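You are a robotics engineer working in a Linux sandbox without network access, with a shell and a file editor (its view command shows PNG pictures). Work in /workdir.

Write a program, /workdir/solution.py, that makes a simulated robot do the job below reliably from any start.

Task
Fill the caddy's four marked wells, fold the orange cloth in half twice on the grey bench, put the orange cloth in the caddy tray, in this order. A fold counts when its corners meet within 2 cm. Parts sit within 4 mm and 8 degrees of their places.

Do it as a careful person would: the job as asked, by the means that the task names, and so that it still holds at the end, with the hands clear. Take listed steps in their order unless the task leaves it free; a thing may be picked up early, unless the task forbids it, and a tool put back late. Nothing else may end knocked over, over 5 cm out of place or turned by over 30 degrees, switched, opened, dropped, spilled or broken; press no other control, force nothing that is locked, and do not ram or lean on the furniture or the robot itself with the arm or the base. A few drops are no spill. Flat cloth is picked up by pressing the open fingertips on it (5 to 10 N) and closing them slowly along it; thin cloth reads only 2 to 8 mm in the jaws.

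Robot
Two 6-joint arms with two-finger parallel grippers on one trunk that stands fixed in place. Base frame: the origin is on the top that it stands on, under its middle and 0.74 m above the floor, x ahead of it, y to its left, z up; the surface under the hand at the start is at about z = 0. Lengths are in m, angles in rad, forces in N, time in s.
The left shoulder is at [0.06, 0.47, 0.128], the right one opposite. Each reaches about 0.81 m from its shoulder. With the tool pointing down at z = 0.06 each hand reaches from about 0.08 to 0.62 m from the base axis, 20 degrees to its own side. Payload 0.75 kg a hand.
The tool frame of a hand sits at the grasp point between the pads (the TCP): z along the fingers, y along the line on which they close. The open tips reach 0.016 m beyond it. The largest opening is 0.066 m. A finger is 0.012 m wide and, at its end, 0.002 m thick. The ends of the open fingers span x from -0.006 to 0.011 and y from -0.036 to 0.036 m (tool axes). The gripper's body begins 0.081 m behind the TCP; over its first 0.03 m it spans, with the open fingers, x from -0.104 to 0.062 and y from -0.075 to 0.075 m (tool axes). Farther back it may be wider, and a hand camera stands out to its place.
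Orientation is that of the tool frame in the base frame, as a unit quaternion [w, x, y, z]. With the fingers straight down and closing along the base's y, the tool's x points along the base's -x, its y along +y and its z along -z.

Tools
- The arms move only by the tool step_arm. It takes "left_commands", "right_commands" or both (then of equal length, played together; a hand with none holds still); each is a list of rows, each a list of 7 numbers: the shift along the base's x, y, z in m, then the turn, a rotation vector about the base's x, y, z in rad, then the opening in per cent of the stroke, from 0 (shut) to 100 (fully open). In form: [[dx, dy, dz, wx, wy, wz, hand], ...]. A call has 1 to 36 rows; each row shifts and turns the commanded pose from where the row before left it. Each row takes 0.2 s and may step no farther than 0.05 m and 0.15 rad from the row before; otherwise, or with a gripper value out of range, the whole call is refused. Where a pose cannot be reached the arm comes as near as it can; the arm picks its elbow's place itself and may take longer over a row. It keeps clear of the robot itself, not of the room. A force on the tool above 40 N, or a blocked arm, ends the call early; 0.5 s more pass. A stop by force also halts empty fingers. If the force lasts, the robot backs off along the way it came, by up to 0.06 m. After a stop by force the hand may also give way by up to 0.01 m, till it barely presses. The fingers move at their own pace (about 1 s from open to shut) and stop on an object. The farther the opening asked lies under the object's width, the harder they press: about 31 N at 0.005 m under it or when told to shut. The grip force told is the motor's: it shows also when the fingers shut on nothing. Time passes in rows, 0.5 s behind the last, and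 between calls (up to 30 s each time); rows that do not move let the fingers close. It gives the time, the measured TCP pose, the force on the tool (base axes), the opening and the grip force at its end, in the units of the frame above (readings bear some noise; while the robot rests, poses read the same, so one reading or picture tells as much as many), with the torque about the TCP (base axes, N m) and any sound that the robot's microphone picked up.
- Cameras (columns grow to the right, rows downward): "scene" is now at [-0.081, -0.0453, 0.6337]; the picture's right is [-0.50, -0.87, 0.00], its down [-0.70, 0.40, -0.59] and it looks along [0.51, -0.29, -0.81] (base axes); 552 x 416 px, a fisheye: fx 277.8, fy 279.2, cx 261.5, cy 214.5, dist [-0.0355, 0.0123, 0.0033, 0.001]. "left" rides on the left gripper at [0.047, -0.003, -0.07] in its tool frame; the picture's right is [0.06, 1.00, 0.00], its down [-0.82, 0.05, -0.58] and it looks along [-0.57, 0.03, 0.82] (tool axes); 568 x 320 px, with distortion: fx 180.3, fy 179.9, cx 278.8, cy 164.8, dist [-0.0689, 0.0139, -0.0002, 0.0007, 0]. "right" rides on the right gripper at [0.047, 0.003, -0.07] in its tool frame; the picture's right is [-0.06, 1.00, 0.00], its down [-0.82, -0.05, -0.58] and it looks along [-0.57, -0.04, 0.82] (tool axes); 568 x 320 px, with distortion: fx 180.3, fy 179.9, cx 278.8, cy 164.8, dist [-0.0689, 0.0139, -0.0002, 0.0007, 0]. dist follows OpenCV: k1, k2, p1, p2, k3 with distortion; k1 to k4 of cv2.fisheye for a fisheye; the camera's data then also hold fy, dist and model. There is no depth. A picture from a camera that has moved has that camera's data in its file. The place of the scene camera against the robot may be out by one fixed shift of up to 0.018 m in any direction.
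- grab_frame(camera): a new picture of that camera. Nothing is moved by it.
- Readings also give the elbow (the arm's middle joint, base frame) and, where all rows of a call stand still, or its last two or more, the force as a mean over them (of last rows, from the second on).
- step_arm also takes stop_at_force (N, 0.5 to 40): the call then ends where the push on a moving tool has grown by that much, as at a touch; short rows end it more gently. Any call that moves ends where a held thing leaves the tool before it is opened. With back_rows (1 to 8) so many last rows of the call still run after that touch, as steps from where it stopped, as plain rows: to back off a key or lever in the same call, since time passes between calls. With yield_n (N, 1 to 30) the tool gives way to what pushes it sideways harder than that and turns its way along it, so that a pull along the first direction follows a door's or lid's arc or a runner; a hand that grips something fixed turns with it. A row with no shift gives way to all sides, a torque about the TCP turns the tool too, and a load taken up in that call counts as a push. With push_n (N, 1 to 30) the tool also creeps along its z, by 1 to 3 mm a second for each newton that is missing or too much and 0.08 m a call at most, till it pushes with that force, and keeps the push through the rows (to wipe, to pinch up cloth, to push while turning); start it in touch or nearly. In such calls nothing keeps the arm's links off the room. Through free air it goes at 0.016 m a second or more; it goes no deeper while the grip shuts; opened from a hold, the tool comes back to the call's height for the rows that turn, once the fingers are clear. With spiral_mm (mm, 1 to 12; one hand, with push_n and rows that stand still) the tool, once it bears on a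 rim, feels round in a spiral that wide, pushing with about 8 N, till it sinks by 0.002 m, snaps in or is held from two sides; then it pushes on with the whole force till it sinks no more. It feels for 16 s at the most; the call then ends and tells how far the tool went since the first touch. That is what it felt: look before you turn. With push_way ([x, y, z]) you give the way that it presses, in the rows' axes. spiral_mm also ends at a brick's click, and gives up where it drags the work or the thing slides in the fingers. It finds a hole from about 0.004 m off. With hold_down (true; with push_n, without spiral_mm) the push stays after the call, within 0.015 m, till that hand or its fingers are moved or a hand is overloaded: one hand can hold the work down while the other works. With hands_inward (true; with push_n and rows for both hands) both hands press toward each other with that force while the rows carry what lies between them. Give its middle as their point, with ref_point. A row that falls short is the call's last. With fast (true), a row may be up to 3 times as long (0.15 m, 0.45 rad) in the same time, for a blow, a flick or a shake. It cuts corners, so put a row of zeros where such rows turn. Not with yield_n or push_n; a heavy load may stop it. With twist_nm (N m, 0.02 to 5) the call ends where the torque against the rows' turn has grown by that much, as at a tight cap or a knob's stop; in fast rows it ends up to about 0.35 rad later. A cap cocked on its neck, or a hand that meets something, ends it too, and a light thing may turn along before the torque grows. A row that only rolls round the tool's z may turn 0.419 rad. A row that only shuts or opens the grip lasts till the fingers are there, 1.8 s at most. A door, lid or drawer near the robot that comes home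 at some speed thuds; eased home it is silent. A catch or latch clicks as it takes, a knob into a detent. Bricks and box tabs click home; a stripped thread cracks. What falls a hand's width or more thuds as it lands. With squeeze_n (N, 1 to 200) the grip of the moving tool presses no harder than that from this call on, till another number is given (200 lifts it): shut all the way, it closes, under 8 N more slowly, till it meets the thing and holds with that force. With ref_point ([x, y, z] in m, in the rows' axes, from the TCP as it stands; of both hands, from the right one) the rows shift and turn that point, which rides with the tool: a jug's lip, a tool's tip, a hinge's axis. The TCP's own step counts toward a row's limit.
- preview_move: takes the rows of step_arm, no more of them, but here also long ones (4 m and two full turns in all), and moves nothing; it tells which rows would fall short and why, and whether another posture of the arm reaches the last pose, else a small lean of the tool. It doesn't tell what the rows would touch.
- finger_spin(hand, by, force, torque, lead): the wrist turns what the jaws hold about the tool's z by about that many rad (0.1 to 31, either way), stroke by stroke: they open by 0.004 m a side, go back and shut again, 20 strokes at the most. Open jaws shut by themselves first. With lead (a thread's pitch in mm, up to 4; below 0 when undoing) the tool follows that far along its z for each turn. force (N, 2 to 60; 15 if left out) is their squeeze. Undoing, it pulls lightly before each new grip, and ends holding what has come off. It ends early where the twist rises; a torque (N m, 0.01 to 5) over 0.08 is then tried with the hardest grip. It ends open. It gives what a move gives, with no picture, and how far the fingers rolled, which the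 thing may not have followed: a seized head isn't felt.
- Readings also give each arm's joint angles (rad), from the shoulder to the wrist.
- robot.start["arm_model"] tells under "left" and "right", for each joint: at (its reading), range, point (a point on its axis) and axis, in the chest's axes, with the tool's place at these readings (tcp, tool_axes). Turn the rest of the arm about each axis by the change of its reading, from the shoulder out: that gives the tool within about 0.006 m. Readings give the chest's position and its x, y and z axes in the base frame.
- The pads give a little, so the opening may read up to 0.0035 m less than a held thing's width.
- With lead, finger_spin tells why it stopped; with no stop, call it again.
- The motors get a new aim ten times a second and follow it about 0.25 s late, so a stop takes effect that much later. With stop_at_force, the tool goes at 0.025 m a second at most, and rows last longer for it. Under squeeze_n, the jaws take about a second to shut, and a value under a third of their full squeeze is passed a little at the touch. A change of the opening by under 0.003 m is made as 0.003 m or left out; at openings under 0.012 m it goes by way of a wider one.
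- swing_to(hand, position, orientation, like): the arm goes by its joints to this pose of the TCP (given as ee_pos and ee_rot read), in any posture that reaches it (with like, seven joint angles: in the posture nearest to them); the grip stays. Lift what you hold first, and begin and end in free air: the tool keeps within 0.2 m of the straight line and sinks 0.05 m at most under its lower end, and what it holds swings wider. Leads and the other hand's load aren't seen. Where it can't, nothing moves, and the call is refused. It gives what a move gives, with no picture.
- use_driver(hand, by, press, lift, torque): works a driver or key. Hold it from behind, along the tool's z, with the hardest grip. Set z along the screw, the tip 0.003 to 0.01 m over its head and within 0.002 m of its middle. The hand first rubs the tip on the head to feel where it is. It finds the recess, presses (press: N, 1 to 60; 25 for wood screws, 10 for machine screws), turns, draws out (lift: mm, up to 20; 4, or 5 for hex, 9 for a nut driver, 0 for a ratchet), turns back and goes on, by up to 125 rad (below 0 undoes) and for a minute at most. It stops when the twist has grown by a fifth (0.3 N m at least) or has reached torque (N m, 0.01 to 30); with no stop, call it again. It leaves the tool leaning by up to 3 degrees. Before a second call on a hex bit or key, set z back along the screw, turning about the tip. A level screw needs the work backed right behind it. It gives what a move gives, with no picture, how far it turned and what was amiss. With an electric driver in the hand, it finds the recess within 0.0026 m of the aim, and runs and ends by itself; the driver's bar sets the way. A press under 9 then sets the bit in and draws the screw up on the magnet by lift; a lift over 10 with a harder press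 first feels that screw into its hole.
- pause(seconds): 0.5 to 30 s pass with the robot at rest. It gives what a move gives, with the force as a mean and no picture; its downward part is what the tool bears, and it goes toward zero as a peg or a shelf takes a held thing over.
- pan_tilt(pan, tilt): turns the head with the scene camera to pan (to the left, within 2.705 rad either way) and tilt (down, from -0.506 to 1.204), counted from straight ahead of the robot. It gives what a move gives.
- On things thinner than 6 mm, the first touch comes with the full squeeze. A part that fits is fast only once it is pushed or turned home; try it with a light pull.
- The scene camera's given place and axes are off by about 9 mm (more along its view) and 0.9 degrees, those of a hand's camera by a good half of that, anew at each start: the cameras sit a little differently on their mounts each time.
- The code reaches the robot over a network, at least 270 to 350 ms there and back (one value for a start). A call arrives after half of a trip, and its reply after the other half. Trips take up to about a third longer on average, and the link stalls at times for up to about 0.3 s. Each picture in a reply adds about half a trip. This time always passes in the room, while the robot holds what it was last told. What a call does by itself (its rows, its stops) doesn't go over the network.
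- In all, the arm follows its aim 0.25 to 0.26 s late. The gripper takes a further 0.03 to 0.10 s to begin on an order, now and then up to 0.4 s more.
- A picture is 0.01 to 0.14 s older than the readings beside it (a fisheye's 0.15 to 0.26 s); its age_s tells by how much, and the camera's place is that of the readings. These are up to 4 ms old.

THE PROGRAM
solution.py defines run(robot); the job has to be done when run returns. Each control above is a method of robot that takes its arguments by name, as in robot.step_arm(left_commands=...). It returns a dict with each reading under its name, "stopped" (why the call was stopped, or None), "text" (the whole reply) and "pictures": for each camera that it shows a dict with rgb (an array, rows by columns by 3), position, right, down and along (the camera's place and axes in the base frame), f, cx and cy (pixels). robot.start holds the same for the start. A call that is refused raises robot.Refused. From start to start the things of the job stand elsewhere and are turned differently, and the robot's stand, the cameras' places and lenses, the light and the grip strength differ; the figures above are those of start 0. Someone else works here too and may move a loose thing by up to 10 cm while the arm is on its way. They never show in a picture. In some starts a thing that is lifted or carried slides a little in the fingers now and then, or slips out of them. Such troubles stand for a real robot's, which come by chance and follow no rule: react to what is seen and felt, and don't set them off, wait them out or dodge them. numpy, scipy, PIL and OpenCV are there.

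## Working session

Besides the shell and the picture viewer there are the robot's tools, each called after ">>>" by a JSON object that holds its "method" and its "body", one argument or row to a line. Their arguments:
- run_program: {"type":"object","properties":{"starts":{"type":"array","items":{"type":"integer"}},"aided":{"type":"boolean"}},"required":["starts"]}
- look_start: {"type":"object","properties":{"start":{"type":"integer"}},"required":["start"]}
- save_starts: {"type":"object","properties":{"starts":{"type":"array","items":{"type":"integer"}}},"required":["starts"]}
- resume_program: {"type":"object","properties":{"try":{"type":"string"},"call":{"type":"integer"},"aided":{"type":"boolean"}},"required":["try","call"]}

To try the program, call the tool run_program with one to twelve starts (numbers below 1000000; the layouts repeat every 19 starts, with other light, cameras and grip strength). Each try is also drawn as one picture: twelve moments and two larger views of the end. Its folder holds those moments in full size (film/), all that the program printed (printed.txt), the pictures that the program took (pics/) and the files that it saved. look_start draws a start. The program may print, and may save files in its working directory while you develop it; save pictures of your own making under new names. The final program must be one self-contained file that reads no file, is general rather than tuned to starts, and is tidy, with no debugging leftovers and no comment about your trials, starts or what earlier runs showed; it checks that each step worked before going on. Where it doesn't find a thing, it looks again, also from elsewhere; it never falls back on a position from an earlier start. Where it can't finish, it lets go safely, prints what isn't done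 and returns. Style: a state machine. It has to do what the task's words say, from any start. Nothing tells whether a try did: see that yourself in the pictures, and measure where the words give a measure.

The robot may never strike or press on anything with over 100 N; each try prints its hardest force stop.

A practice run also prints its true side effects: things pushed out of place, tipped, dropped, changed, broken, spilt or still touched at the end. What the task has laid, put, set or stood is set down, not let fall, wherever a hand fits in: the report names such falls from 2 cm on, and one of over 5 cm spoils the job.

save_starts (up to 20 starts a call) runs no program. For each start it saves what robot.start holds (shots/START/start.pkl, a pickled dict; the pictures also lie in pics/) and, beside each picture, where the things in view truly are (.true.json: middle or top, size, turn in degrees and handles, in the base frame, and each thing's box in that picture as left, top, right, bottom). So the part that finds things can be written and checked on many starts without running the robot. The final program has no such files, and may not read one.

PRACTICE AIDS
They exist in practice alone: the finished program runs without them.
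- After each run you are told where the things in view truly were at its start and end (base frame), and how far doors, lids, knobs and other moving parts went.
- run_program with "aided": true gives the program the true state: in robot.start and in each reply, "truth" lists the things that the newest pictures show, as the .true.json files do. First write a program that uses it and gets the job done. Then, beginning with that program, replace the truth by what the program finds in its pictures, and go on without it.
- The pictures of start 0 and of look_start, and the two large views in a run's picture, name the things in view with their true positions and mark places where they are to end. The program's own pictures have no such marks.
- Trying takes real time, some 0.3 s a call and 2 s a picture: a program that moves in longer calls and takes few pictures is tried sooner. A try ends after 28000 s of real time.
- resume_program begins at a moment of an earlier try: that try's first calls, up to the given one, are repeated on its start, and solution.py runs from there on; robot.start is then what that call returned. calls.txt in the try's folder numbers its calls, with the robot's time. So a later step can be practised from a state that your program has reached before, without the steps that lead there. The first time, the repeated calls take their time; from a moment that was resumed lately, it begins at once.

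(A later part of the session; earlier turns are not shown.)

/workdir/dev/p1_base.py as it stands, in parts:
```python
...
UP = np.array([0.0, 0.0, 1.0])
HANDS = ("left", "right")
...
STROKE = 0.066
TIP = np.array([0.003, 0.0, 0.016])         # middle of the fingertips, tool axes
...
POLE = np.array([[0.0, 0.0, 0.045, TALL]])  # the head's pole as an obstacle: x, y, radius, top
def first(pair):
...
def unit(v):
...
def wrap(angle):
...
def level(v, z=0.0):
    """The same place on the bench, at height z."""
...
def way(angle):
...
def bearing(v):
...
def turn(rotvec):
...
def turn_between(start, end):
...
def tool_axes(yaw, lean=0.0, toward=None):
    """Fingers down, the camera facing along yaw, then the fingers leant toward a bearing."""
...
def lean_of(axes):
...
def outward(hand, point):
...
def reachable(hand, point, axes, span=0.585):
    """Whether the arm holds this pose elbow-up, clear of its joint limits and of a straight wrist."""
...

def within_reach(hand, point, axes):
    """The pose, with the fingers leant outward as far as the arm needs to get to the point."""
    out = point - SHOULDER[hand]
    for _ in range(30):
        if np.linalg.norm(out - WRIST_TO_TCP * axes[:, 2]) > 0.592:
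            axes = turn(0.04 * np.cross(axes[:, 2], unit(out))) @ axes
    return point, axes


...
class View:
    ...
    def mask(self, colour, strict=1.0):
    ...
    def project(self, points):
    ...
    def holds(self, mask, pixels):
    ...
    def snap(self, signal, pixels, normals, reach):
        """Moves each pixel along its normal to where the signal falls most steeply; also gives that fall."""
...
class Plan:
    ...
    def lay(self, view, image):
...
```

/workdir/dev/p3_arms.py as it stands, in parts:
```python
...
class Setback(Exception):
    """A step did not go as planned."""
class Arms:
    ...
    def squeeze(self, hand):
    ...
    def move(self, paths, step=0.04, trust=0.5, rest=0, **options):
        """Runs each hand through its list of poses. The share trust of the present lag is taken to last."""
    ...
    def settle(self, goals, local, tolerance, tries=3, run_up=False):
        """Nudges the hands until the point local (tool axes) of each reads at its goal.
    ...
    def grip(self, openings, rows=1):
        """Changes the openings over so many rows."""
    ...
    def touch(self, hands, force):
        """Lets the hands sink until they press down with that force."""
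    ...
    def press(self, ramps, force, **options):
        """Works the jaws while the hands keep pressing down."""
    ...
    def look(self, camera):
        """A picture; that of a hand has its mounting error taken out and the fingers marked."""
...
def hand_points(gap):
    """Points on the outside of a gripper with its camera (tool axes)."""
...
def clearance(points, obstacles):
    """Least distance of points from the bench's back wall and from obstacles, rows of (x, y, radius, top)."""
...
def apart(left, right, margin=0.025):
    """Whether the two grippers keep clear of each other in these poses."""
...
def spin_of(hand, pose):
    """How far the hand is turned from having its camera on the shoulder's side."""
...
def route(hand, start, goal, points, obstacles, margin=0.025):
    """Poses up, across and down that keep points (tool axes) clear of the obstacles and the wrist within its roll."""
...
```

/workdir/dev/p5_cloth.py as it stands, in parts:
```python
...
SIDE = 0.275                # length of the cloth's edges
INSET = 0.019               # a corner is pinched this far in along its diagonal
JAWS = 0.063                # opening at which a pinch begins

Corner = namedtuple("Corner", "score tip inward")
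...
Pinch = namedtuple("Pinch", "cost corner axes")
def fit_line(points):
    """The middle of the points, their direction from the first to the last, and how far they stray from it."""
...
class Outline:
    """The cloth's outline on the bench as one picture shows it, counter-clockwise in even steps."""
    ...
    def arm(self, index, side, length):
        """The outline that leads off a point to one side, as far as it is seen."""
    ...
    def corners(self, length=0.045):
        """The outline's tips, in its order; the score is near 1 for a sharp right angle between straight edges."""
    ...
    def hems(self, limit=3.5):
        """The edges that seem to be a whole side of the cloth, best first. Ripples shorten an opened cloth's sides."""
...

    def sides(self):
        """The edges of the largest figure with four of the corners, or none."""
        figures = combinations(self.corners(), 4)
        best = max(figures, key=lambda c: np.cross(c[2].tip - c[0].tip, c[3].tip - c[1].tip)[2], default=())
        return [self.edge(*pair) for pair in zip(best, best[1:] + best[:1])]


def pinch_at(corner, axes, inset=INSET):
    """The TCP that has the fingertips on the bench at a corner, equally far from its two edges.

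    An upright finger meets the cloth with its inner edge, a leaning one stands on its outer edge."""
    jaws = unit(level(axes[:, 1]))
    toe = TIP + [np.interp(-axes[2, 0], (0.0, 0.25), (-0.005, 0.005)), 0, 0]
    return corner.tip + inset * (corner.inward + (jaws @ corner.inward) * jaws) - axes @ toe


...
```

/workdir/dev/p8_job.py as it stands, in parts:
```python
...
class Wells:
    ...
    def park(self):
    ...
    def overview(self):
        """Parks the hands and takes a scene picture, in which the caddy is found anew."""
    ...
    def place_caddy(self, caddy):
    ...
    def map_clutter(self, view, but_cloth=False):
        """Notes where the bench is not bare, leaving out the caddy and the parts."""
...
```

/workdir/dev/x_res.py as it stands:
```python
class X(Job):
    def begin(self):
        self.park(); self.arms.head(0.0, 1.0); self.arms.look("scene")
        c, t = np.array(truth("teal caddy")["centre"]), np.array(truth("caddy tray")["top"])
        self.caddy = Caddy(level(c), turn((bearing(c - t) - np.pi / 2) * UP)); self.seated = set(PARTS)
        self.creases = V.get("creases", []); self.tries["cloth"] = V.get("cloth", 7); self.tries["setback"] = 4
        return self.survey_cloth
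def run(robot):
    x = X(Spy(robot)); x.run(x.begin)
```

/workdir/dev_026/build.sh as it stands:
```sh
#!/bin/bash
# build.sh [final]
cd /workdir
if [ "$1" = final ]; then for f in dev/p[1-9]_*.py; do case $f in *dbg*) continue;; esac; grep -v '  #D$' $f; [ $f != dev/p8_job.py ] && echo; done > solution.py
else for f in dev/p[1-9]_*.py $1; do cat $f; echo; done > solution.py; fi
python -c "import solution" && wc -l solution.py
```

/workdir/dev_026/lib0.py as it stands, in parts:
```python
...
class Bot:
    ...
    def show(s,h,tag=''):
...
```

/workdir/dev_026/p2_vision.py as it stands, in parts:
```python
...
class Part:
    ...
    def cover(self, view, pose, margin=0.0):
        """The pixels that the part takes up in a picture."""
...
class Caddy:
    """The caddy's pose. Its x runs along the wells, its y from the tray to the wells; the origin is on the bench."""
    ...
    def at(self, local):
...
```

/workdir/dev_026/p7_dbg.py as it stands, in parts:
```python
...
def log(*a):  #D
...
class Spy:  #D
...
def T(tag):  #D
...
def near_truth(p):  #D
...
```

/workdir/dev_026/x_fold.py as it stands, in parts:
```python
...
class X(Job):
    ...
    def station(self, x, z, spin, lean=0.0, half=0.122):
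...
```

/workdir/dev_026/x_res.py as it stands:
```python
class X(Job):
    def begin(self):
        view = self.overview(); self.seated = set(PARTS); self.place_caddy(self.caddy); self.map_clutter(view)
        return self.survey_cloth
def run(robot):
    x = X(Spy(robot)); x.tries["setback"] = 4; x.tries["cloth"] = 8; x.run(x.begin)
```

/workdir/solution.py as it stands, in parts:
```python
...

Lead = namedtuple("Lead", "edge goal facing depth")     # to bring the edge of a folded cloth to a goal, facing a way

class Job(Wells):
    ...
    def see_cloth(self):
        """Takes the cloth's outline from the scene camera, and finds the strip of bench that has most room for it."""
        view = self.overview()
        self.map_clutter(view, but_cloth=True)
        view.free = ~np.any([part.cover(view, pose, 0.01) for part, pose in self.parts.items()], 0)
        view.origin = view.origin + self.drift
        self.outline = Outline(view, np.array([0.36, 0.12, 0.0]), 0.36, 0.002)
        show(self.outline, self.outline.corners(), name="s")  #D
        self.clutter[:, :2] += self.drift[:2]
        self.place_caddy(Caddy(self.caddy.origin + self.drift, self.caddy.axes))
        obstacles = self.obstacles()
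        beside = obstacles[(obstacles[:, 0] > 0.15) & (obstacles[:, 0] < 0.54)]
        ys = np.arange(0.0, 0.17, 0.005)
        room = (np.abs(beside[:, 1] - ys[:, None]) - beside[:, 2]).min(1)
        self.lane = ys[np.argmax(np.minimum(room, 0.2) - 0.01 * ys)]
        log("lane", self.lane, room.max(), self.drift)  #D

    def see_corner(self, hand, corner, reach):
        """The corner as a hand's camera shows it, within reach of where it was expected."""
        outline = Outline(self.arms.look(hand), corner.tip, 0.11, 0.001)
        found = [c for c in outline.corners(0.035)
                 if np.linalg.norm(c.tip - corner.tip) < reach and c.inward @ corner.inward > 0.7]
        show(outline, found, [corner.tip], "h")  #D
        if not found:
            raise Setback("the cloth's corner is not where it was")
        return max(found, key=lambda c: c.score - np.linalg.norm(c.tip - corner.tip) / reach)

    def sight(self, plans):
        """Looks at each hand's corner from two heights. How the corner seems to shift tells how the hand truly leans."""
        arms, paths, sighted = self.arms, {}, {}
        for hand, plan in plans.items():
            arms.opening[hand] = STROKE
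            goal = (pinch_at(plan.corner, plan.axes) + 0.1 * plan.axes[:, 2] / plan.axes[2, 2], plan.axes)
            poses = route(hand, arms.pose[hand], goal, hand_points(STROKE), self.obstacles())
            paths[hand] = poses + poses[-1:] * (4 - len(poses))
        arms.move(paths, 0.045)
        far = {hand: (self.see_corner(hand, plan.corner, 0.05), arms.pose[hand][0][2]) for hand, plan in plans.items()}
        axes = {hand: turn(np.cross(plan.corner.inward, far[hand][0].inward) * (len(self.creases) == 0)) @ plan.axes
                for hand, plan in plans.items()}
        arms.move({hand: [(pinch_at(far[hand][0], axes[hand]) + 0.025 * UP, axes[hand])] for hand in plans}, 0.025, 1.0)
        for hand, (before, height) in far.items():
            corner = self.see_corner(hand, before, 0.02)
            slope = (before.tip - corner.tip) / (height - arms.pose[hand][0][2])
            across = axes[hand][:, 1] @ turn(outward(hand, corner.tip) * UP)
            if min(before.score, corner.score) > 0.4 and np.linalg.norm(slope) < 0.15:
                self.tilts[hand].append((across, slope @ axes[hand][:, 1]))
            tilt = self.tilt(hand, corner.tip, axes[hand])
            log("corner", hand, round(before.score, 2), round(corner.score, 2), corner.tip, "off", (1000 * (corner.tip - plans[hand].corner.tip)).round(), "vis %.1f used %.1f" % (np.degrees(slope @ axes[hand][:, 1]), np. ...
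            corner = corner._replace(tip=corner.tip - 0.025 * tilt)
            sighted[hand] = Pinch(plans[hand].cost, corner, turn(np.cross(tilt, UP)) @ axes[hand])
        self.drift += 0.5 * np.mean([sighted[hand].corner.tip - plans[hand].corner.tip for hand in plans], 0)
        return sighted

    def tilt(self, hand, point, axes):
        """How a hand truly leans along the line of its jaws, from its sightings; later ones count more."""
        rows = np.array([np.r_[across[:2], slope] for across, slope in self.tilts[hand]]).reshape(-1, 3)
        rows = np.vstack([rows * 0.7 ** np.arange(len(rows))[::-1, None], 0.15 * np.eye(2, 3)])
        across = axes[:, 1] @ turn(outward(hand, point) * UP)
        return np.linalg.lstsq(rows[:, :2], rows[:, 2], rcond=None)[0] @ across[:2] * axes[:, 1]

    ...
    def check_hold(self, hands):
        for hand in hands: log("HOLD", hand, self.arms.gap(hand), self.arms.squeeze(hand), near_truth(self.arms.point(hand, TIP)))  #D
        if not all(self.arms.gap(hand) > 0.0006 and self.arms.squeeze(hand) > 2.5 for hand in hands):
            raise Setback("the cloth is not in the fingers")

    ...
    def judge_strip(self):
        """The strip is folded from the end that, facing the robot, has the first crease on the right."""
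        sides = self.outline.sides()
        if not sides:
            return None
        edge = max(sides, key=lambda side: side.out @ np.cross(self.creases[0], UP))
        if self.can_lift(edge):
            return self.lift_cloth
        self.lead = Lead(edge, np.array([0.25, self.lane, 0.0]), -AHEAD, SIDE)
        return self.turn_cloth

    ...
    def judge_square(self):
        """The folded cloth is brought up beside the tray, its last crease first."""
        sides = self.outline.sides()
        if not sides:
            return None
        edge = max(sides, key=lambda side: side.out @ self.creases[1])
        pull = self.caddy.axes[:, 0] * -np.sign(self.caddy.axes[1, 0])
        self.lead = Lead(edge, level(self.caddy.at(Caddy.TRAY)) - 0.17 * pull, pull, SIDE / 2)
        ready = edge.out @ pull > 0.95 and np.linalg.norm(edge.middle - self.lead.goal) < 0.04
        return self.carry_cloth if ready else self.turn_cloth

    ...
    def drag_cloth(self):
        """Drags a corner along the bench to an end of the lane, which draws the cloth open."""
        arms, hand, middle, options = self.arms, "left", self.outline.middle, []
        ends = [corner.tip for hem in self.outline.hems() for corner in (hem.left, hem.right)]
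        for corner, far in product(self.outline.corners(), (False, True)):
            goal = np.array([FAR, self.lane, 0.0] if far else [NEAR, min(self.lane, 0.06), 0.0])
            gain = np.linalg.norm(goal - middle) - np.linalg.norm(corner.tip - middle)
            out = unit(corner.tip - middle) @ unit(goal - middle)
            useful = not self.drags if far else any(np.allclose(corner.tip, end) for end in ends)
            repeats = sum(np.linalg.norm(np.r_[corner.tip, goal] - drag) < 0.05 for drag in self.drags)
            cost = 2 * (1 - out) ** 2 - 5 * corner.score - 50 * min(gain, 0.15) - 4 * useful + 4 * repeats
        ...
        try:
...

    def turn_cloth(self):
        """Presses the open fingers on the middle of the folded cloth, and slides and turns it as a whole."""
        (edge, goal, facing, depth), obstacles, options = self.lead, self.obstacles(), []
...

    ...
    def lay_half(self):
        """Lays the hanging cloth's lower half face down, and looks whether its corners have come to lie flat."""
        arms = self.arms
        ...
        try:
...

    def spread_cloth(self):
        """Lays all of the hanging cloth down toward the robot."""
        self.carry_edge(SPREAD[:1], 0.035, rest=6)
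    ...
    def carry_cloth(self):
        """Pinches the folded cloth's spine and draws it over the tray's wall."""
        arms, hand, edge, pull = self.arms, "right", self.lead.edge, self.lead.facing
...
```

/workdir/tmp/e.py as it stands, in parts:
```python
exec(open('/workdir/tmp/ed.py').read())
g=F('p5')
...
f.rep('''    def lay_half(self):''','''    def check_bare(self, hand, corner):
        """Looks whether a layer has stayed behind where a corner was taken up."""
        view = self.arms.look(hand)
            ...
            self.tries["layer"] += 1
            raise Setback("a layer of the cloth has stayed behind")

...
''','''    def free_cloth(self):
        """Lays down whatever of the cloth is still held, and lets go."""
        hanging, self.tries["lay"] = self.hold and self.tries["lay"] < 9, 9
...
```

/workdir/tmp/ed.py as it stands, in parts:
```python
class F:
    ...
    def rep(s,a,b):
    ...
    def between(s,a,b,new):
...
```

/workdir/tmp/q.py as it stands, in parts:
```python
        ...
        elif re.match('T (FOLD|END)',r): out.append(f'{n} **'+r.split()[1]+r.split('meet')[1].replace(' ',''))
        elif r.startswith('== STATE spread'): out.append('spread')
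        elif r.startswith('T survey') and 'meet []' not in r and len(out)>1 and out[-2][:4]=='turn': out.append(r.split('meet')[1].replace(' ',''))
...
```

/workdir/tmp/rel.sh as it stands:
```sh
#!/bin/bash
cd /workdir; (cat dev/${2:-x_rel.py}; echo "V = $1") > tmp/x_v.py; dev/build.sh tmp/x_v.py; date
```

```bash
cd /workdir && python - <<'EOF'
exec(open('/workdir/tmp/ed.py').read())
f = F('p5')
f.rep('''INSET = 0.019               # a corner is pinched this far in along its diagonal
JAWS = 0.063                # opening at which a pinch begins
''', '''INSET = 0.018               # an edge is pinched this far from its end
BITE = 0.035                # the length of cloth that a pinch gathers
JAWS = 0.06                 # the opening at which a pinch begins
VAGUE = 0.05                # a corner with a score this low is no more than a point on an edge
''')
f.rep('''    def sides(self):''', '''    def stretches(self):
        """The straight parts of the outline that begin at a corner; long ones from good corners first."""
        edges = []
        for corner, side in product(self.corners(), (1, -1)):
            points = self.arm(np.linalg.norm(self.points - corner.tip, axis=1).argmin(), side, 0.25)
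            while len(points) * self.STEP > 0.14 and fit_line(points)[2] > 0.004:
                points = points[:-3]
            if len(points) * self.STEP > 0.14:
                along = fit_line(points)[1]
                edge = self.edge(*(corner, Corner(VAGUE, points[-1], unit(side * np.cross(UP, along) - along)))[::side])
                edges.append(edge._replace(flaw=-corner.score - 3 * edge.span))
        return sorted(edges, key=first)

    def is_folded(self, times):
        """Whether the outline is that of the cloth folded in half once, or twice."""
        spans = np.sort([side.span for side in self.sides()])
        sizes = SIDE / np.array([2, 2, times, times])
        return (len(spans) == 4 and np.abs(spans / sizes - 1).max() < 0.22
                and abs(self.area / (sizes[0] * sizes[3]) - 1) < 0.2)

    def sides(self):''')
s = f.s if hasattr(f, 's') else None
EOF
cat tmp/ed.py
python - <<'EOF'
p='/workdir/dev/p5_cloth.py'; s=open(p).read()
a=s.index("def pinch_at(")
s=s[:a]+'''def facing(axes):
    """The way that a hand's camera faces."""
    return unit(np.cross(axes[:, 1], UP))


def sweep_of(plan):
    """The way into the cloth along the line of the jaws."""
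    jaws = unit(level(plan.axes[:, 1]))
    return jaws * np.sign(jaws @ plan.corner.inward)


def pinch_at(plan, bite=BITE):
    """The pose with one fingertip on the cloth beside the corner and the other on the bench beyond the edge.

    A leaning finger stands on one end of its tip."""
    toe = TIP + [np.clip(-0.025 * plan.axes[2, 0], -0.005, 0.005), 0, 0]
    return plan.corner.tip + INSET * facing(plan.axes) + (bite - JAWS / 2) * sweep_of(plan) - plan.axes @ toe, plan.axes


def lean_for(span):
    """How far the hands lean apart so that their bodies keep clear of each other, with the fingertips that near."""
    return np.interp(span, (0.09, 0.15, 0.22), (0.62, 0.42, 0.12))


def room_cost(hand, tcp, axes, obstacles):
    """Lower for more room round the open hand and a more natural posture; infinite where it cannot be done."""
    if not (reachable(hand, tcp, axes, 0.58) and reachable(hand, tcp + 0.03 * UP, axes)):
        return np.inf
    near = np.vstack([obstacles[np.linalg.norm(obstacles[:, :2] - tcp[:2], axis=1) < 0.22], POLE])
    room = clearance(tcp + hand_points(STROKE) @ axes.T, near)
    return 0.3 * spin_of(hand, (tcp, axes)) ** 2 + max(0.0, 0.02 - room) ** 2 / 1e-4 if room > 0.003 else np.inf


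def pinches(hand, corner, other, obstacles):
    """The ways to pinch an edge at one end, facing the other, with both fingertips on the bench."""
    plans = []
    for skew, lean in product((0.0, 0.25, -0.25), (0.0, 0.15, -0.15, 0.3, -0.3, 0.45, 0.6)):
        plan = Pinch(0.0, corner, tool_axes(bearing(other.tip - corner.tip) + skew, lean))
        cost = 16 * skew ** 2 + 3 * (lean - 0.1) ** 2 + room_cost(hand, *pinch_at(plan), obstacles)
        plans.append(plan._replace(cost=cost))
    return plans


def pinch_pair(edge, obstacles):
    """Pinches for both hands at an edge's ends, or None."""
    pairs = [(left.cost + right.cost, left, right) for a, b in ((edge.left, edge.right), (edge.right, edge.left))
             if unit(a.tip - b.tip)[1] > -0.15
             for left, right in product(pinches("left", a, b, obstacles), pinches("right", b, a, obstacles))]
    for cost, *plans in sorted(pairs, key=first):
        if cost < 6 and apart(*map(pinch_at, plans)):
            return dict(zip(HANDS, plans))
    return None


def abreast(middle, along, span):
    """The poses of both hands that hold an edge across a direction, their fingertips that far apart."""
    poses = {}
    for hand, outside in zip(HANDS, (np.cross(UP, along), np.cross(along, UP))):
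        axes = tool_axes(bearing(-outside), lean_for(span))
        poses[hand] = (middle + span / 2 * outside - axes @ TIP, axes)
    return poses


def flip_cost(end, along, obstacles):
    """The cost of taking one end of the strip over to its other end."""
    return sum(room_cost(hand, *pose, obstacles) for spot in (end + 0.005 * along, end + 0.235 * along + 0.02 * UP)
               for hand, pose in abreast(spot, along, 0.085).items())
'''
open(p,'w').write(s)
EOF
cat > /workdir/dev/p9_fold.py <<'EOF'
# ---------------------------------------------------------------- the cloth's part of the job

AHEAD, LEFT = way(0.0), way(np.pi / 2)
NEAR, FAR = 0.15, 0.62      # the ends of the lane along which the cloth is worked
# Ways of the fingertips that hold the cloth, as x and height: to hang it up, to lay its lower half down
# away from the robot, to come back over that half, and to lay all of it down toward the robot.
HANG = ((0.19, 0.31), (0.19, 0.29))
TRAIL = ((0.19, 0.27), (0.25, 0.24), (0.34, 0.215), (0.44, 0.125), (0.47, 0.11))
RETURN = ((0.43, 0.125), (0.385, 0.095), (0.36, 0.05))
SPREAD = ((0.54, 0.31), (0.54, 0.27), (0.42, 0.22), (0.28, 0.07))
# The arc that takes one end of the strip over to the other, as the share of the way and the height.
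FLIP = np.array([(0.15, 0.056), (0.31, 0.088), (0.52, 0.1), (0.76, 0.088), (0.89, 0.06), (0.94, 0.04)])
CLOSING = np.linspace(JAWS, 0.0, 9)[1:]     # the openings of a pinch, row by row
CLOTH_TRIES = 24

Hold = namedtuple("Hold", "origin along span")          # both hands hold an edge across a track, that far apart
Lead = namedtuple("Lead", "edge goal facing depth")     # to bring the edge of a folded cloth to a goal, facing a way


class Job(Wells):

    def __init__(self, robot):
        super().__init__(robot)
        self.tilts = {hand: [] for hand in HANDS}
        self.drift = np.zeros(3)        # where the hands find the cloth against where the scene camera has it
        self.lane = None
        self.outline = self.plans = self.lead = self.hold = self.insets = self.targets = None
        self.way_back = None            # the state that lays the held cloth down again after a setback
        self.creases = []               # for each fold made, the way that its crease faces
        self.drags = []                 # from where to where corners have been dragged since the cloth was lifted

    # ------------------------------------------------------------ seeing the cloth

    def see_cloth(self):
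        """Takes the cloth's outline from the scene camera, and finds the strip of bench that has most room for it."""
        view = self.overview()
        self.map_clutter(view, but_cloth=True)
        view.free = ~np.any([part.cover(view, pose, 0.01) for part, pose in self.parts.items()], 0)
        view.origin = view.origin + self.drift
        self.outline = Outline(view, np.array([0.36, 0.12, 0.0]), 0.36, 0.002)
        show(self.outline, self.outline.corners(), name="s")  #D
        self.clutter[:, :2] += self.drift[:2]
        self.place_caddy(Caddy(self.caddy.origin + self.drift, self.caddy.axes))
        obstacles = self.obstacles()
        beside = obstacles[(obstacles[:, 0] > 0.15) & (obstacles[:, 0] < 0.54)]
        ys = np.arange(0.0, 0.17, 0.005)
        room = (np.abs(beside[:, 1] - ys[:, None]) - beside[:, 2]).min(1)
        self.lane = ys[np.argmax(np.minimum(room, 0.2) - 0.01 * ys)]
        log("lane", self.lane, room.max(), self.drift)  #D

    def see_corner(self, hand, corner, reach):
        """The corner as a hand's camera shows it, within reach of where it was expected."""
        outline = Outline(self.arms.look(hand), corner.tip, 0.11, 0.001)
        found = outline.corners(0.035) if corner.score > VAGUE else [
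            corner._replace(tip=point) for point in outline.points[outline.seen]]
        found = [c for c in found if np.linalg.norm(c.tip - corner.tip) < reach and c.inward @ corner.inward > 0.7]
        show(outline, found[:3], [corner.tip], "h")  #D
        if not found:
            raise Setback("the cloth's corner is not where it was")
        return max(found, key=lambda c: c.score - np.linalg.norm(c.tip - corner.tip) / reach)

    def sight(self, plans):
        """Looks at each hand's corner from two heights. How the corner seems to shift tells how the hand truly leans."""
        arms, sighted = self.arms, {}
        self.reach_for({hand: (pinch_at(plan)[0] + 0.1 * plan.axes[:, 2] / plan.axes[2, 2], plan.axes)
                        for hand, plan in plans.items()}, STROKE)
        far = {hand: plan._replace(corner=self.see_corner(hand, plan.corner, 0.05)) for hand, plan in plans.items()}
        heights = {hand: arms.pose[hand][0][2] for hand in plans}
        arms.move({hand: [(pinch_at(plan)[0] + 0.025 * UP, plan.axes)] for hand, plan in far.items()}, 0.025, 1.0)
        for hand, (cost, before, axes) in far.items():
            corner = self.see_corner(hand, before, 0.02)
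            slope = (before.tip - corner.tip) / (heights[hand] - arms.pose[hand][0][2])
            across = axes[:, 1] @ turn(outward(hand, corner.tip) * UP)
            if min(before.score, corner.score) > 0.4 and np.linalg.norm(slope) < 0.15:
                self.tilts[hand].append((across, slope @ axes[:, 1]))
            tilt = self.tilt(hand, corner.tip, axes)
            log("corner", hand, round(before.score, 2), round(corner.score, 2), corner.tip, "off", (1000 * (corner.tip - plans[hand].corner.tip)).round(), "vis %.1f used %.1f" % (np.degrees(slope @ axes[:, 1]), np.degrees(tilt @ axes[:, 1])), "true", near_truth(corner.tip))  #D
            corner = corner._replace(tip=corner.tip - 0.025 * tilt, inward=plans[hand].corner.inward)
            sighted[hand] = Pinch(cost, corner, turn(np.cross(tilt, UP)) @ axes)
        self.drift += 0.5 * np.mean([sighted[hand].corner.tip - plans[hand].corner.tip for hand in plans], 0)
        return sighted

    def tilt(self, hand, point, axes):
        """How a hand truly leans along the line of its jaws, from its sightings; later ones count more."""
        rows = np.array([np.r_[across[:2], slope] for across, slope in self.tilts[hand]]).reshape(-1, 3)
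        rows = np.vstack([rows * 0.7 ** np.arange(len(rows))[::-1, None], 0.15 * np.eye(2, 3)])
        across = axes[:, 1] @ turn(outward(hand, point) * UP)
        return np.linalg.lstsq(rows[:, :2], rows[:, 2], rcond=None)[0] @ across[:2] * axes[:, 1]

    def see_targets(self, forward):
        """Finds the corners of the lower half, which lie a little ahead of the hands, for them to be met."""
        self.targets = {}
        for hand in HANDS:
            tip, inside = level(self.arms.point(hand, TIP)), facing(self.arms.pose[hand][1])
            guess = Corner(1.0, tip + 0.05 * forward - self.insets[hand] * inside, unit(inside - forward))
            self.targets[hand] = self.see_corner(hand, guess, 0.06)
        span = np.linalg.norm(self.targets["left"].tip - self.targets["right"].tip)
        log("LOWER", round(1000 * span), [(round(c.score, 2), near_truth(c.tip)) for c in self.targets.values()])  #D
        leeway = min(0.011 + 0.005 * self.tries["lift"], 0.03) if not self.creases else 0.035
        if abs(span - SIDE / 2 ** len(self.creases)) > leeway:
            raise Setback("the lower half's corners do not lie flat")

    # ------------------------------------------------------------ handling the cloth

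    def reach_for(self, goals, opening):
        """Takes each hand, its jaws that far open, to a pose over whatever stands between."""
        paths = {}
        for hand, goal in goals.items():
            self.arms.opening[hand] = opening
            poses = route(hand, self.arms.pose[hand], goal, hand_points(STROKE), self.obstacles())
            paths[hand] = poses + poses[-1:] * (4 - len(poses))
        self.arms.move(paths, 0.045)

    def slide(self, paths, force):
        """Presses the fingertips on the cloth at each path's first pose and draws it along through the others."""
        arms = self.arms
        arms.move({hand: [(poses[0][0] + 0.009 * UP, poses[0][1])] for hand, poses in paths.items()}, 0.02, 1.0)
        arms.touch(paths, force)
        arms.move({hand: [(level(point, arms.aim[hand][0][2]), axes) for point, axes in poses[1:]]
                   for hand, poses in paths.items()}, 0.015, 0.0, push_n=force, push_way=[0, 0, -1])
        arms.aim.update({hand: arms.pose[hand] for hand in paths})
        arms.shift({hand: 0.08 * UP for hand in paths}, 0.03)

    def pinch(self, poses, advances):
        """Gathers the cloth between the fingertips, while each hand advances by so much."""
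        arms = self.arms
        goals = {hand: tcp + 0.007 * UP for hand, (tcp, _) in poses.items()}
        arms.opening.update({hand: JAWS for hand in poses})
        arms.move({hand: [(goals[hand], axes)] for hand, (_, axes) in poses.items()}, 0.01, 1.0)
        arms.settle(goals, np.zeros(3), np.array([0.003, 0.003, 0.006]))
        arms.touch(poses, 7)
        for hand in poses: log("touch", hand, (1000 * (arms.pose[hand][0] - poses[hand][0]) @ poses[hand][1]).round(1))  #D
        for _ in range(4):
            ramp = CLOSING[CLOSING < max(0.004, min(map(arms.gap, poses)) - 0.003)]
            try:
                arms.press({hand: ramp for hand in poses}, 7, shifts={
                    hand: np.tile(advance / len(CLOSING), (len(ramp), 1)) for hand, advance in advances.items()})
                break
            except Setback:
                pass
        for hand in poses: log("closed", hand, (1000 * (arms.pose[hand][0] - poses[hand][0]) @ poses[hand][1]).round(1), arms.gap(hand))  #D

    def pinch_edge(self):
        """Pinches both ends of the planned edge and peels it off the bench; gives the pinches and their spots."""
        arms, plans = self.arms, self.sight(self.plans)
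        T("before")  #D
        self.pinch({hand: pinch_at(plan, self.bite + 0.005 * self.tries["layer"]) for hand, plan in plans.items()},
                   {hand: JAWS / 2 * sweep_of(plan) for hand, plan in plans.items()})
        spots = {hand: level(arms.point(hand, TIP)) for hand in HANDS}
        self.insets = {hand: (spots[hand] - plan.corner.tip) @ facing(plan.axes) for hand, plan in plans.items()}
        arms.shift({hand: 0.035 * UP + 0.03 * sweep_of(plan) for hand, plan in plans.items()}, 0.015)
        T("peeled"); log("PINCH", round(1000 * np.linalg.norm(spots["left"] - spots["right"])), self.insets)  #D
        return plans, spots["left"], spots["right"]

    def check_hold(self, hands):
        for hand in hands: log("HOLD", hand, self.arms.gap(hand), self.arms.squeeze(hand), near_truth(self.arms.point(hand, TIP)))  #D
        if not all(self.arms.gap(hand) > 0.0006 and self.arms.squeeze(hand) > 2.5 for hand in hands):
            raise Setback("the cloth is not in the fingers")

    def check_bare(self, hand, plan):
        """Looks whether a layer has stayed behind where a corner was taken up."""
        view = self.arms.look(hand)
        snap(view, "w")  #D
        spots = view.project([plan.corner.tip + a * sweep_of(plan) + b * facing(plan.axes)
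                              for a, b in product(np.linspace(0.0, 0.035, 8), np.linspace(0.0, 0.06, 13))])
        log("BARE", view.holds(view.mask("orange") & view.free, spots).mean(), view.holds(view.free, spots).mean())  #D
        if view.holds(view.mask("orange") & view.free, spots).mean() > 0.1:
            self.tries["layer"] += 1
            raise Setback("a layer of the cloth has stayed behind")

    def carry_edge(self, stations, step, **options):
        """Takes the edge that both hands hold along its track, through stations of distance and height."""
        origin, along, span = self.hold
        poses = [abreast(origin + distance * along + height * UP, along, span) for distance, height in stations]
        self.arms.move({hand: [pose[hand] for pose in poses] for hand in HANDS}, step, **options)

    def lay_edge(self, distance, sense):
        """Lowers the held edge there and lets it unroll from the fingers, along the track or against it."""
        arms, forward, height = self.arms, sense * self.hold.along, self.low + 0.007 * len(self.creases)
        self.carry_edge([(distance - sense * 0.008, 0.04), (distance, height)], 0.01, trust=1.0)
        arms.settle({hand: arms.aim[hand][0] for hand in HANDS}, np.zeros(3), np.array([0.002, 0.002, 0.004]))
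        T("down"); log("  tips", [arms.point(h, TIP) for h in HANDS], [arms.gap(h) for h in HANDS])  #D
        self.way_back = None
        gap, wipe = self.release[len(self.creases)]
        arms.opening.update({hand: gap for hand in HANDS})
        arms.shift({hand: 0 * UP for hand in HANDS}) if gap < 0.02 else arms.shift({hand: gap / 2 * forward for hand in HANDS}, 0.006)
        T("opened")  #D
        arms.shift({hand: wipe * forward - 0.004 * UP for hand in HANDS}, 0.01)
        T("wiped")  #D
        arms.shift({hand: 0.06 * UP for hand in HANDS}, 0.03)
        for h in HANDS: snap(arms.look(h), "w")  #D

    low, bite, unroll, release = 0.014, BITE, (0.03, 0.034), ((0.016, 0.045), (0.016, 0.045))

    # ------------------------------------------------------------ deciding what the cloth needs

    def survey_cloth(self):
        self.tries["cloth"] += 1
        self.see_cloth()
        log("AREA", round(self.outline.area / SIDE ** 2, 2), len(self.creases), [(round(s.flaw), round(1000 * s.span)) for s in self.outline.sides()], [(round(float(e.flaw), 1), round(np.degrees(bearing(e.out)))) for e in self.outline.hems(9)[:2]]); T("survey")  #D
        while self.creases and not self.outline.is_folded(len(self.creases)):
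            log("UNDONE")  #D
            self.creases.pop()
        if self.tries["cloth"] > CLOTH_TRIES:
            return None
        return (self.judge_open, self.judge_strip, self.judge_square)[len(self.creases)]

    def judge_open(self):
        """A cloth that shows a whole side is taken up by it. Any other is dragged, or lifted by a part of a side."""
        dragged = len(self.drags) >= (1 if self.tries["lift"] else 3)
        for edge in self.outline.hems() + (self.outline.stretches()[:3] if dragged else []):
            self.plans = pinch_pair(edge, self.obstacles())
            if self.plans:
                log("PAIR", round(edge.flaw, 1), round(1000 * edge.span), round(np.degrees(bearing(edge.out))), [(round(p.cost, 1), round(np.degrees(bearing(facing(p.axes)))), round(np.degrees(lean_of(p.axes)))) for p in self.plans.values()])  #D
                return self.lift_cloth
        return self.drag_cloth

    def judge_strip(self):
        """The strip is folded from the end that, facing the robot, has the first crease on the right."""
        sides, obstacles = self.outline.sides(), self.obstacles()
        end = max(sides, key=lambda side: side.out @ np.cross(self.creases[0], UP))
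        along = unit(sides[[side is end for side in sides].index(True) - 2].middle - end.middle)
        self.lead = Lead(end._replace(out=-along), None, -AHEAD, SIDE)
        log("FLIPCOST", flip_cost(end.middle, along, obstacles), end.middle, along)  #D
        if along[0] > 0.85 and flip_cost(end.middle, along, obstacles) < 6:
            poses = abreast(end.middle, along, 0.085)
            self.plans = {hand: Pinch(0.0, corner, poses[hand][1]) for hand, corner in zip(HANDS, (end.left, end.right))}
            return self.flip_strip
        goals = np.array([[x, self.lane - y, 0.0] for y in (0.0, 0.03, 0.06) for x in np.arange(0.11, 0.3, 0.01)])
        costs = np.minimum([flip_cost(goal, AHEAD, obstacles) for goal in goals], 10).reshape(3, -1)
        self.lead = self.lead._replace(goal=goals[gaussian_filter1d(costs, 2.0, mode="constant", cval=10).argmin()])
        return self.turn_strip

    def judge_square(self):
        """The folded cloth is brought up beside the tray, its last crease first."""
        edge = max(self.outline.sides(), key=lambda side: side.out @ self.creases[1])
        pull = self.caddy.axes[:, 0] * -np.sign(self.caddy.axes[1, 0])
        self.lead = Lead(edge, level(self.caddy.at(Caddy.TRAY)) - 0.17 * pull, pull, SIDE / 2)
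        ready = edge.out @ pull > 0.95 and np.linalg.norm(edge.middle - self.lead.goal) < 0.04
        return self.carry_cloth if ready else self.turn_square

    # ------------------------------------------------------------ opening the cloth

    def drag_cloth(self):
        """Drags a corner along the bench to an end of the lane, which draws the cloth open."""
        arms, hand, middle, options = self.arms, "left", self.outline.middle, []
        ends = [corner.tip for hem in self.outline.hems() for corner in (hem.left, hem.right)]
        for corner, far in product(self.outline.corners(), (False, True)):
            goal = np.array([FAR, self.lane, 0.0] if far else [NEAR, min(self.lane, 0.06), 0.0])
            gain = np.linalg.norm(goal - middle) - np.linalg.norm(corner.tip - middle)
            out = unit(corner.tip - middle) @ unit(goal - middle)
            useful = not self.drags if far else any(np.allclose(corner.tip, end) for end in ends)
            repeats = sum(np.linalg.norm(np.r_[corner.tip, goal] - drag) < 0.05 for drag in self.drags)
            cost = 2 * (1 - out) ** 2 - 5 * corner.score - 50 * min(gain, 0.15) - 4 * useful + 4 * repeats
            options.append((cost, corner, goal))
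        _, corner, goal = min(options, key=first)
        self.drags.append(np.r_[corner.tip, goal])
        log("DRAG", round(corner.score, 2), corner.tip, goal)  #D
        plan = Pinch(0.0, corner, tool_axes(outward(hand, corner.tip)))
        try:
            plan = self.sight({hand: plan})[hand]
        except Setback:
            pass
        spot = plan.corner.tip + 0.018 * plan.corner.inward - plan.axes @ TIP
        arms.opening[hand] = 0.004
        arms.move({hand: [(spot + 0.05 * UP, plan.axes)]}, 0.02, 1.0, rest=4)
        self.slide({hand: [(spot, plan.axes), (goal, plan.axes)]}, 5)
        return self.survey_cloth

    def lift_cloth(self):
        """Takes the open cloth up by an edge, so that it hangs from both hands."""
        self.tries["lift"] += 1
        self.tries["lay"], self.drags = 0, []
        plans, left, right = self.pinch_edge()
        self.check_hold(HANDS)
        span, most = np.linalg.norm(left - right), SIDE - sum(self.insets.values()) - 0.004
        whole = span > most - 0.04 and min(plan.corner.score for plan in plans.values()) > VAGUE
        self.hold = Hold(self.lane * LEFT, AHEAD, min(span + 0.012 * whole, most))
        self.way_back = self.spread_cloth
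        self.carry_edge([(np.clip((left + right)[0] / 2 + 0.06 * sweep_of(plans["left"])[0], 0.22, 0.45), 0.18)], 0.025)
        return self.lay_half if whole else self.spread_cloth

    def spread_cloth(self):
        """Lays all of the hanging cloth down toward the robot."""
        self.carry_edge([(self.arms.point("left", TIP)[0], 0.2), SPREAD[0]], 0.035, rest=6)
        self.carry_edge(SPREAD[1:], 0.02)
        self.lay_edge(0.235, -1)
        return self.survey_cloth

    # ------------------------------------------------------------ folding

    def lay_half(self):
        """Lays the hanging cloth's lower half face down, and looks whether its corners have come to lie flat."""
        self.tries["lay"] += 1
        self.carry_edge(HANG, 0.035, rest=6)
        self.check_hold(HANDS)
        T("hang")  #D
        self.carry_edge(TRAIL + RETURN, 0.02)
        T("short")  #D
        self.check_hold(HANDS)
        try:
            self.see_targets(-AHEAD)
        except Setback:
            self.carry_edge(RETURN[::-1], 0.03)
            return self.lay_half if self.tries["lay"] < 2 else self.spread_cloth
        return self.close_fold

    def flip_strip(self):
        """Takes the near end of the strip over toward its far end."""
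        end = self.lead.edge
        plans, left, right = self.pinch_edge()
        shift = np.mean([plans[hand].corner.tip - self.plans[hand].corner.tip for hand in HANDS], 0)
        whole_way = end.middle + shift - (SIDE - self.unroll[1]) * end.out - (left + right) / 2
        self.hold = Hold((left + right) / 2, unit(whole_way), np.linalg.norm(left - right))
        self.way_back = self.unflip_strip
        self.check_hold(HANDS)
        self.check_bare("left", plans["left"])
        self.carry_edge(FLIP * [np.linalg.norm(whole_way), 1], 0.02)
        T("short")  #D
        self.check_hold(HANDS)
        self.see_targets(self.hold.along)
        return self.close_fold

    def unflip_strip(self):
        """Takes the strip's end back to where it lay."""
        come = (self.arms.point("left", TIP) - self.hold.origin) @ self.hold.along
        self.carry_edge([station for station in FLIP[::-1] * [0.21, 1] if station[0] < max(come, 0.04)], 0.02)
        self.lay_edge(-0.003, -1)
        return self.survey_cloth

    def close_fold(self):
        """Lays the held corners on those of the lower half. Of the strip's, the open ones count most."""
        across = unit(self.targets["left"].tip - self.targets["right"].tip)
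        left = self.targets["left"].tip - self.insets["left"] * across
        right = self.targets["right"].tip + self.insets["right"] * across
        most = self.hold.span + 0.003 if self.creases else SIDE - sum(self.insets.values()) - 0.003
        span = np.clip(np.linalg.norm(left - right), self.hold.span - 0.003, most)
        middle = left - span / 2 * across if self.creases else (left + right) / 2
        self.hold, sense = Hold(middle, np.cross(across, UP), span), 1 if self.creases else -1
        log("  targets", [c.tip for c in self.targets.values()], span)  #D
        self.lay_edge(-sense * self.unroll[len(self.creases)], sense)
        self.creases.append(-sense * self.hold.along)
        T("FOLD%d" % len(self.creases))  #D
        return self.survey_cloth

    # ------------------------------------------------------------ moving the folded cloth

    def course(self):
        """The places of the folded cloth's middle and the ways that its leading edge faces, from here to the goal."""
        edge, goal, facing_there, depth = self.lead
        angle, shares = np.clip(wrap(bearing(facing_there) - bearing(edge.out)), -1.9, 1.9), np.linspace(0, 1, 7)
        begin, end = edge.middle - depth / 2 * edge.out, goal - depth / 2 * facing_there
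        log("TURN", round(np.degrees(angle)), begin, end)  #D
        self.creases = [turn(angle * UP) @ crease for crease in self.creases]
        return begin + np.outer(shares ** 1.5, end - begin), np.array([turn(s * angle * UP) @ edge.out for s in shares])

    def press_path(self, hand, spots, outs):
        """The cost and poses of the best way for a hand to press on these spots, its jaws along these directions."""
        obstacles, options = self.obstacles(), []
        for flip, lean in product((np.pi / 2, -np.pi / 2), (0.0, 0.3, -0.3, 0.55, -0.55)):
            poses, costs = [], []
            for spot, out in zip(spots, outs):
                axes = tool_axes(bearing(out) + flip, lean)
                axes = turn(np.cross(self.tilt(hand, spot, axes), UP)) @ axes
                leant = within_reach(hand, spot - axes @ TIP, axes, 0.575)[1]
                poses.append((spot - leant @ TIP, leant))
                costs.append(min(room_cost(hand, *poses[-1], obstacles), 20) + 10 * np.linalg.norm(turn_between(axes, leant)))
            wraps = np.abs(np.diff([spin_of(hand, pose) for pose in poses])).max() > 3
            options.append((max(costs) + np.mean(costs) + 2 * lean ** 2 + 50 * wraps, poses))
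        return min(options, key=first)

    def shove(self, paths, opening, force):
        self.reach_for({hand: (poses[0][0] + 0.06 * UP, poses[0][1]) for hand, poses in paths.items()}, opening)
        self.slide(paths, force)

    def turn_strip(self):
        """Presses on the strip near both ends, and slides and turns it as a whole, keeping it taut."""
        (spots, outs), options = self.course(), []
        arms = np.linspace(0.092, 0.096, len(outs))[:, None] * outs
        for side in (1, -1):
            (left, right) = self.press_path("left", spots + side * arms, outs), self.press_path("right", spots - side * arms, outs)
            crossed = (side * outs[:, 1]).min() < -0.45 or not all(map(apart, left[1], right[1]))
            options.append((left[0] + right[0] + 50 * crossed, {"left": left[1], "right": right[1]}))
        log("  costs", [round(o[0], 1) for o in options])  #D
        self.shove(min(options, key=first)[1], 0.004, 6)
        return self.survey_cloth

    def turn_square(self):
        """Presses the open fingers on the middle of the folded cloth, and slides and turns it as a whole."""
        spots, outs = self.course()
        cost, poses, hand = min(((*self.press_path(hand, spots, outs), hand) for hand in HANDS), key=first)
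        log("  cost", hand, round(cost, 1))  #D
        self.shove({hand: poses}, STROKE, 8)
        return self.survey_cloth

    def carry_cloth(self):
        """Pinches the folded cloth's spine and draws it over the tray's wall."""
        arms, hand, edge, pull = self.arms, "right", self.lead.edge, self.lead.facing
        tray, obstacles = level(self.caddy.at(Caddy.TRAY)), self.obstacles()
        middle, end = edge.middle, tray + 0.06 * pull
        cost, flip, lean = min((2 * lean ** 2 + sum(
            room_cost(hand, spot - axes @ TIP, axes, obstacles[obstacles[:, 3] > 0.03]) for spot in (middle, end)), flip, lean)
            for flip, lean in product((np.pi / 2, -np.pi / 2), (0.0, 0.2, -0.2, 0.4, -0.4, 0.6))
            for axes in [tool_axes(bearing(pull) + flip, lean)])
        log("CARRY", tray, pull, cost, flip, lean)  #D
        axes = tool_axes(bearing(edge.out) + flip, lean)
        self.reach_for({hand: (middle + 0.08 * axes[:, 2] / axes[2, 2] - axes @ TIP, axes)}, STROKE)
        outline = Outline(arms.look(hand), middle, 0.16, 0.001)
        show(outline, outline.corners(), [middle], "h")  #D
        near = outline.points[outline.seen & (np.abs(np.cross(edge.out, outline.points - middle)[:, 2]) < 0.03)]
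        middle = middle + ((near - middle) @ edge.out).max() * edge.out
        axes = turn(np.cross(self.tilt(hand, middle, axes), UP)) @ axes
        T("before")  #D
        self.pinch({hand: (middle - 0.012 * edge.out - axes @ TIP, axes)}, {})
        arms.shift({hand: 0.035 * UP}, 0.015)
        self.check_hold([hand])
        axes = turn(wrap(bearing(pull) - bearing(edge.out)) * UP) @ axes
        for point in (tray - 0.12 * pull + 0.05 * UP, tray + 0.05 * UP, end + 0.035 * UP, end + 0.018 * UP):
            arms.move({hand: [(point - axes @ TIP, axes)]}, 0.012, 1.0)
            T("carry")  #D
        arms.grip({hand: 0.035}, 3)
        arms.shift({hand: 0.12 * UP}, 0.03)
        snap(arms.look(hand), "w")  #D
        self.park(); snap(arms.look("scene"), "v"); T("END")  #D
        return None

    # ------------------------------------------------------------ setbacks

    def free_cloth(self):
        """Lays down whatever of the cloth is still held, and lets go."""
        arms, way_back, self.way_back = self.arms, self.way_back, None
        if way_back:
            return way_back
        shut = [hand for hand in HANDS if arms.opening[hand] == 0]
        if shut:
            arms.move({hand: [(level(arms.pose[hand][0], 0.04), arms.pose[hand][1])] for hand in shut}, 0.02)
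            arms.grip({hand: 0.03 for hand in shut}, 3)
        arms.shift({hand: 0.06 * UP for hand in HANDS}, 0.03)
        return self.survey_cloth

    def run(self, state=None):
        state = state or self.survey
        began = time.time()  #D
        while state and self.tries["setback"] < 10:
            if time.time() - began > 2300 and state == self.survey_cloth: break  #D
            log("== STATE", state.__name__, self.arms.reply["t"], self.move and self.move.part.name)  #D
            try:
                state = state()
            except Setback as setback:
                log("SETBACK", setback)  #D
                self.tries["setback"] += 1
                state = self.free_cloth if self.tries["cloth"] else self.recover


def run(robot):
    robot = Spy(robot)  #D
    Job(robot).run()
EOF
cd /workdir && python - <<'EOF'
exec(open('/workdir/tmp/ed.py').read())
f = F('p1')
f.rep("def within_reach(hand, point, axes):", "def within_reach(hand, point, axes, span=0.592):")
f.rep("axes[:, 2]) > 0.592:", "axes[:, 2]) > span:")
EOF
grep -n "def stretches\|VAGUE =" dev/p5_cloth.py; grep -n "within_reach" dev/p1_base.py; dev/build.sh
```

```text
class F:
    def __init__(s,n): s.f='/workdir/dev/'+[x for x in __import__('os').listdir('/workdir/dev') if x.startswith(n) and x.endswith('.py')][0]; s.s=open(s.f).read()
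    def rep(s,a,b):
        assert s.s.count(a)==1,(a,s.s.count(a)); s.s=s.s.replace(a,b); open(s.f,'w').write(s.s); return s
    def between(s,a,b,new):
        assert s.s.count(a)==1,(a,s.s.count(a)); i=s.s.index(a); j=s.s.index(b,i+1) if b else len(s.s); s.s=s.s[:i]+new+s.s[j:]; open(s.f,'w').write(s.s); return s
7:VAGUE = 0.05                # a corner with a score this low is no more than a point on an edge
89:    def stretches(self):
88:def within_reach(hand, point, axes, span=0.592):
1960 solution.py
```

```bash
cd /workdir && python - <<'EOF'
exec(open('/workdir/tmp/ed.py').read())
F('p9').rep(", inward=plans[hand].corner.inward)", ")")
EOF
tmp/rel.sh "dict(creases=[-LEFT], cloth=18)" x_res.py
```

```text
1971 solution.py
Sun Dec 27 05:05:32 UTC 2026
```

>>> {"method": "resume_program", "body": {
  "try": "031_start7",
  "call": 251,
  "aided": true
}}

```text
start 7: the program ran to its end; ended at 606 s after 65 calls; force stops 0; side effects: none; picture: runs/038_start7/film.png
truly, at the start (base frame, m): teal caddy middle [0.529, -0.148, 0.014], turned 85.0 degrees; small spray bottle middle [0.457, 0.096, 0.05], turned 63.0 degrees; lens brush middle [0.273, -0.11, 0.048], turned 42.0 degrees; swab tube middle [0.235, -0.026, 0.04], turned -132.0 degrees; air duster can middle [0.123, -0.139, 0.05], turned 26.0 degrees; orange cloth middle [0.307, 0.12, 0.019], its own corners [[0.244, 0.206, 0.03], [0.286, 0.12, 0.001], [0.255, 0.084, 0.006], [0.375, 0.183, 0.001]], 26% lying open; grey bench top [0.341, -0.025, 0.0], turned -90.0 degrees; caddy tray top [0.557, -0.151, 0.004], turned 85.0 degrees; white panel meter middle [0.326, -0.36, 0.021], turned -90.0 degrees; black panel meter middle [0.246, -0.36, 0.021], turned -90.0 degrees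; grey panel meter middle [0.406, -0.36, 0.021], turned -90.0 degrees; yellow patch lead middle [0.326, 0.434, 0.003]; purple patch lead middle [0.238, 0.434, 0.003]; black pointer knob middle [0.298, -0.438, 0.01], turned -90.0 degrees; red mushroom head middle [0.364, -0.438, 0.013], turned -90.0 degrees; blue pointer knob middle [0.237, -0.438, 0.01], turned -90.0 degrees
truly, at the end (base frame, m): teal caddy middle [0.528, -0.149, 0.014], turned 84.0 degrees; small spray bottle middle [0.423, -0.213, 0.054], turned 42.0 degrees; lens brush middle [0.428, -0.163, 0.052], turned 48.0 degrees; swab tube middle [0.433, -0.117, 0.044], turned -123.0 degrees; air duster can middle [0.437, -0.067, 0.054], turned 7.0 degrees; orange cloth middle [0.541, -0.167, 0.009], its own corners [[0.485, -0.097, 0.029], [0.486, -0.116, 0.022], [0.485, -0.096, 0.006], [0.481, -0.098, 0.013]], 25% lying open; grey bench top [0.341, -0.025, 0.0], turned -90.0 degrees; caddy tray top [0.556, -0.151, 0.004], turned 84.0 degrees; blue pointer knob middle [0.237, -0.438, 0.01], turned -90.0 degrees; purple network plug middle [0.217, 0.569, 0.007], turned 0.0 degrees; black pointer knob middle [0.298, -0.438, 0.01], turned -90.0 degrees; purple network plug middle [0.259, 0.569, 0.007], turned 0.0 degrees; purple patch lead middle [0.238, 0.434, 0.003]; black panel meter middle [0.246, -0.36, 0.021], turned -90.0 degrees; yellow network plug middle [0.305, 0.569, 0.007], turned 0.0 degrees; red mushroom head middle [0.364, -0.438, 0.013], turned -90.0 degrees
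```

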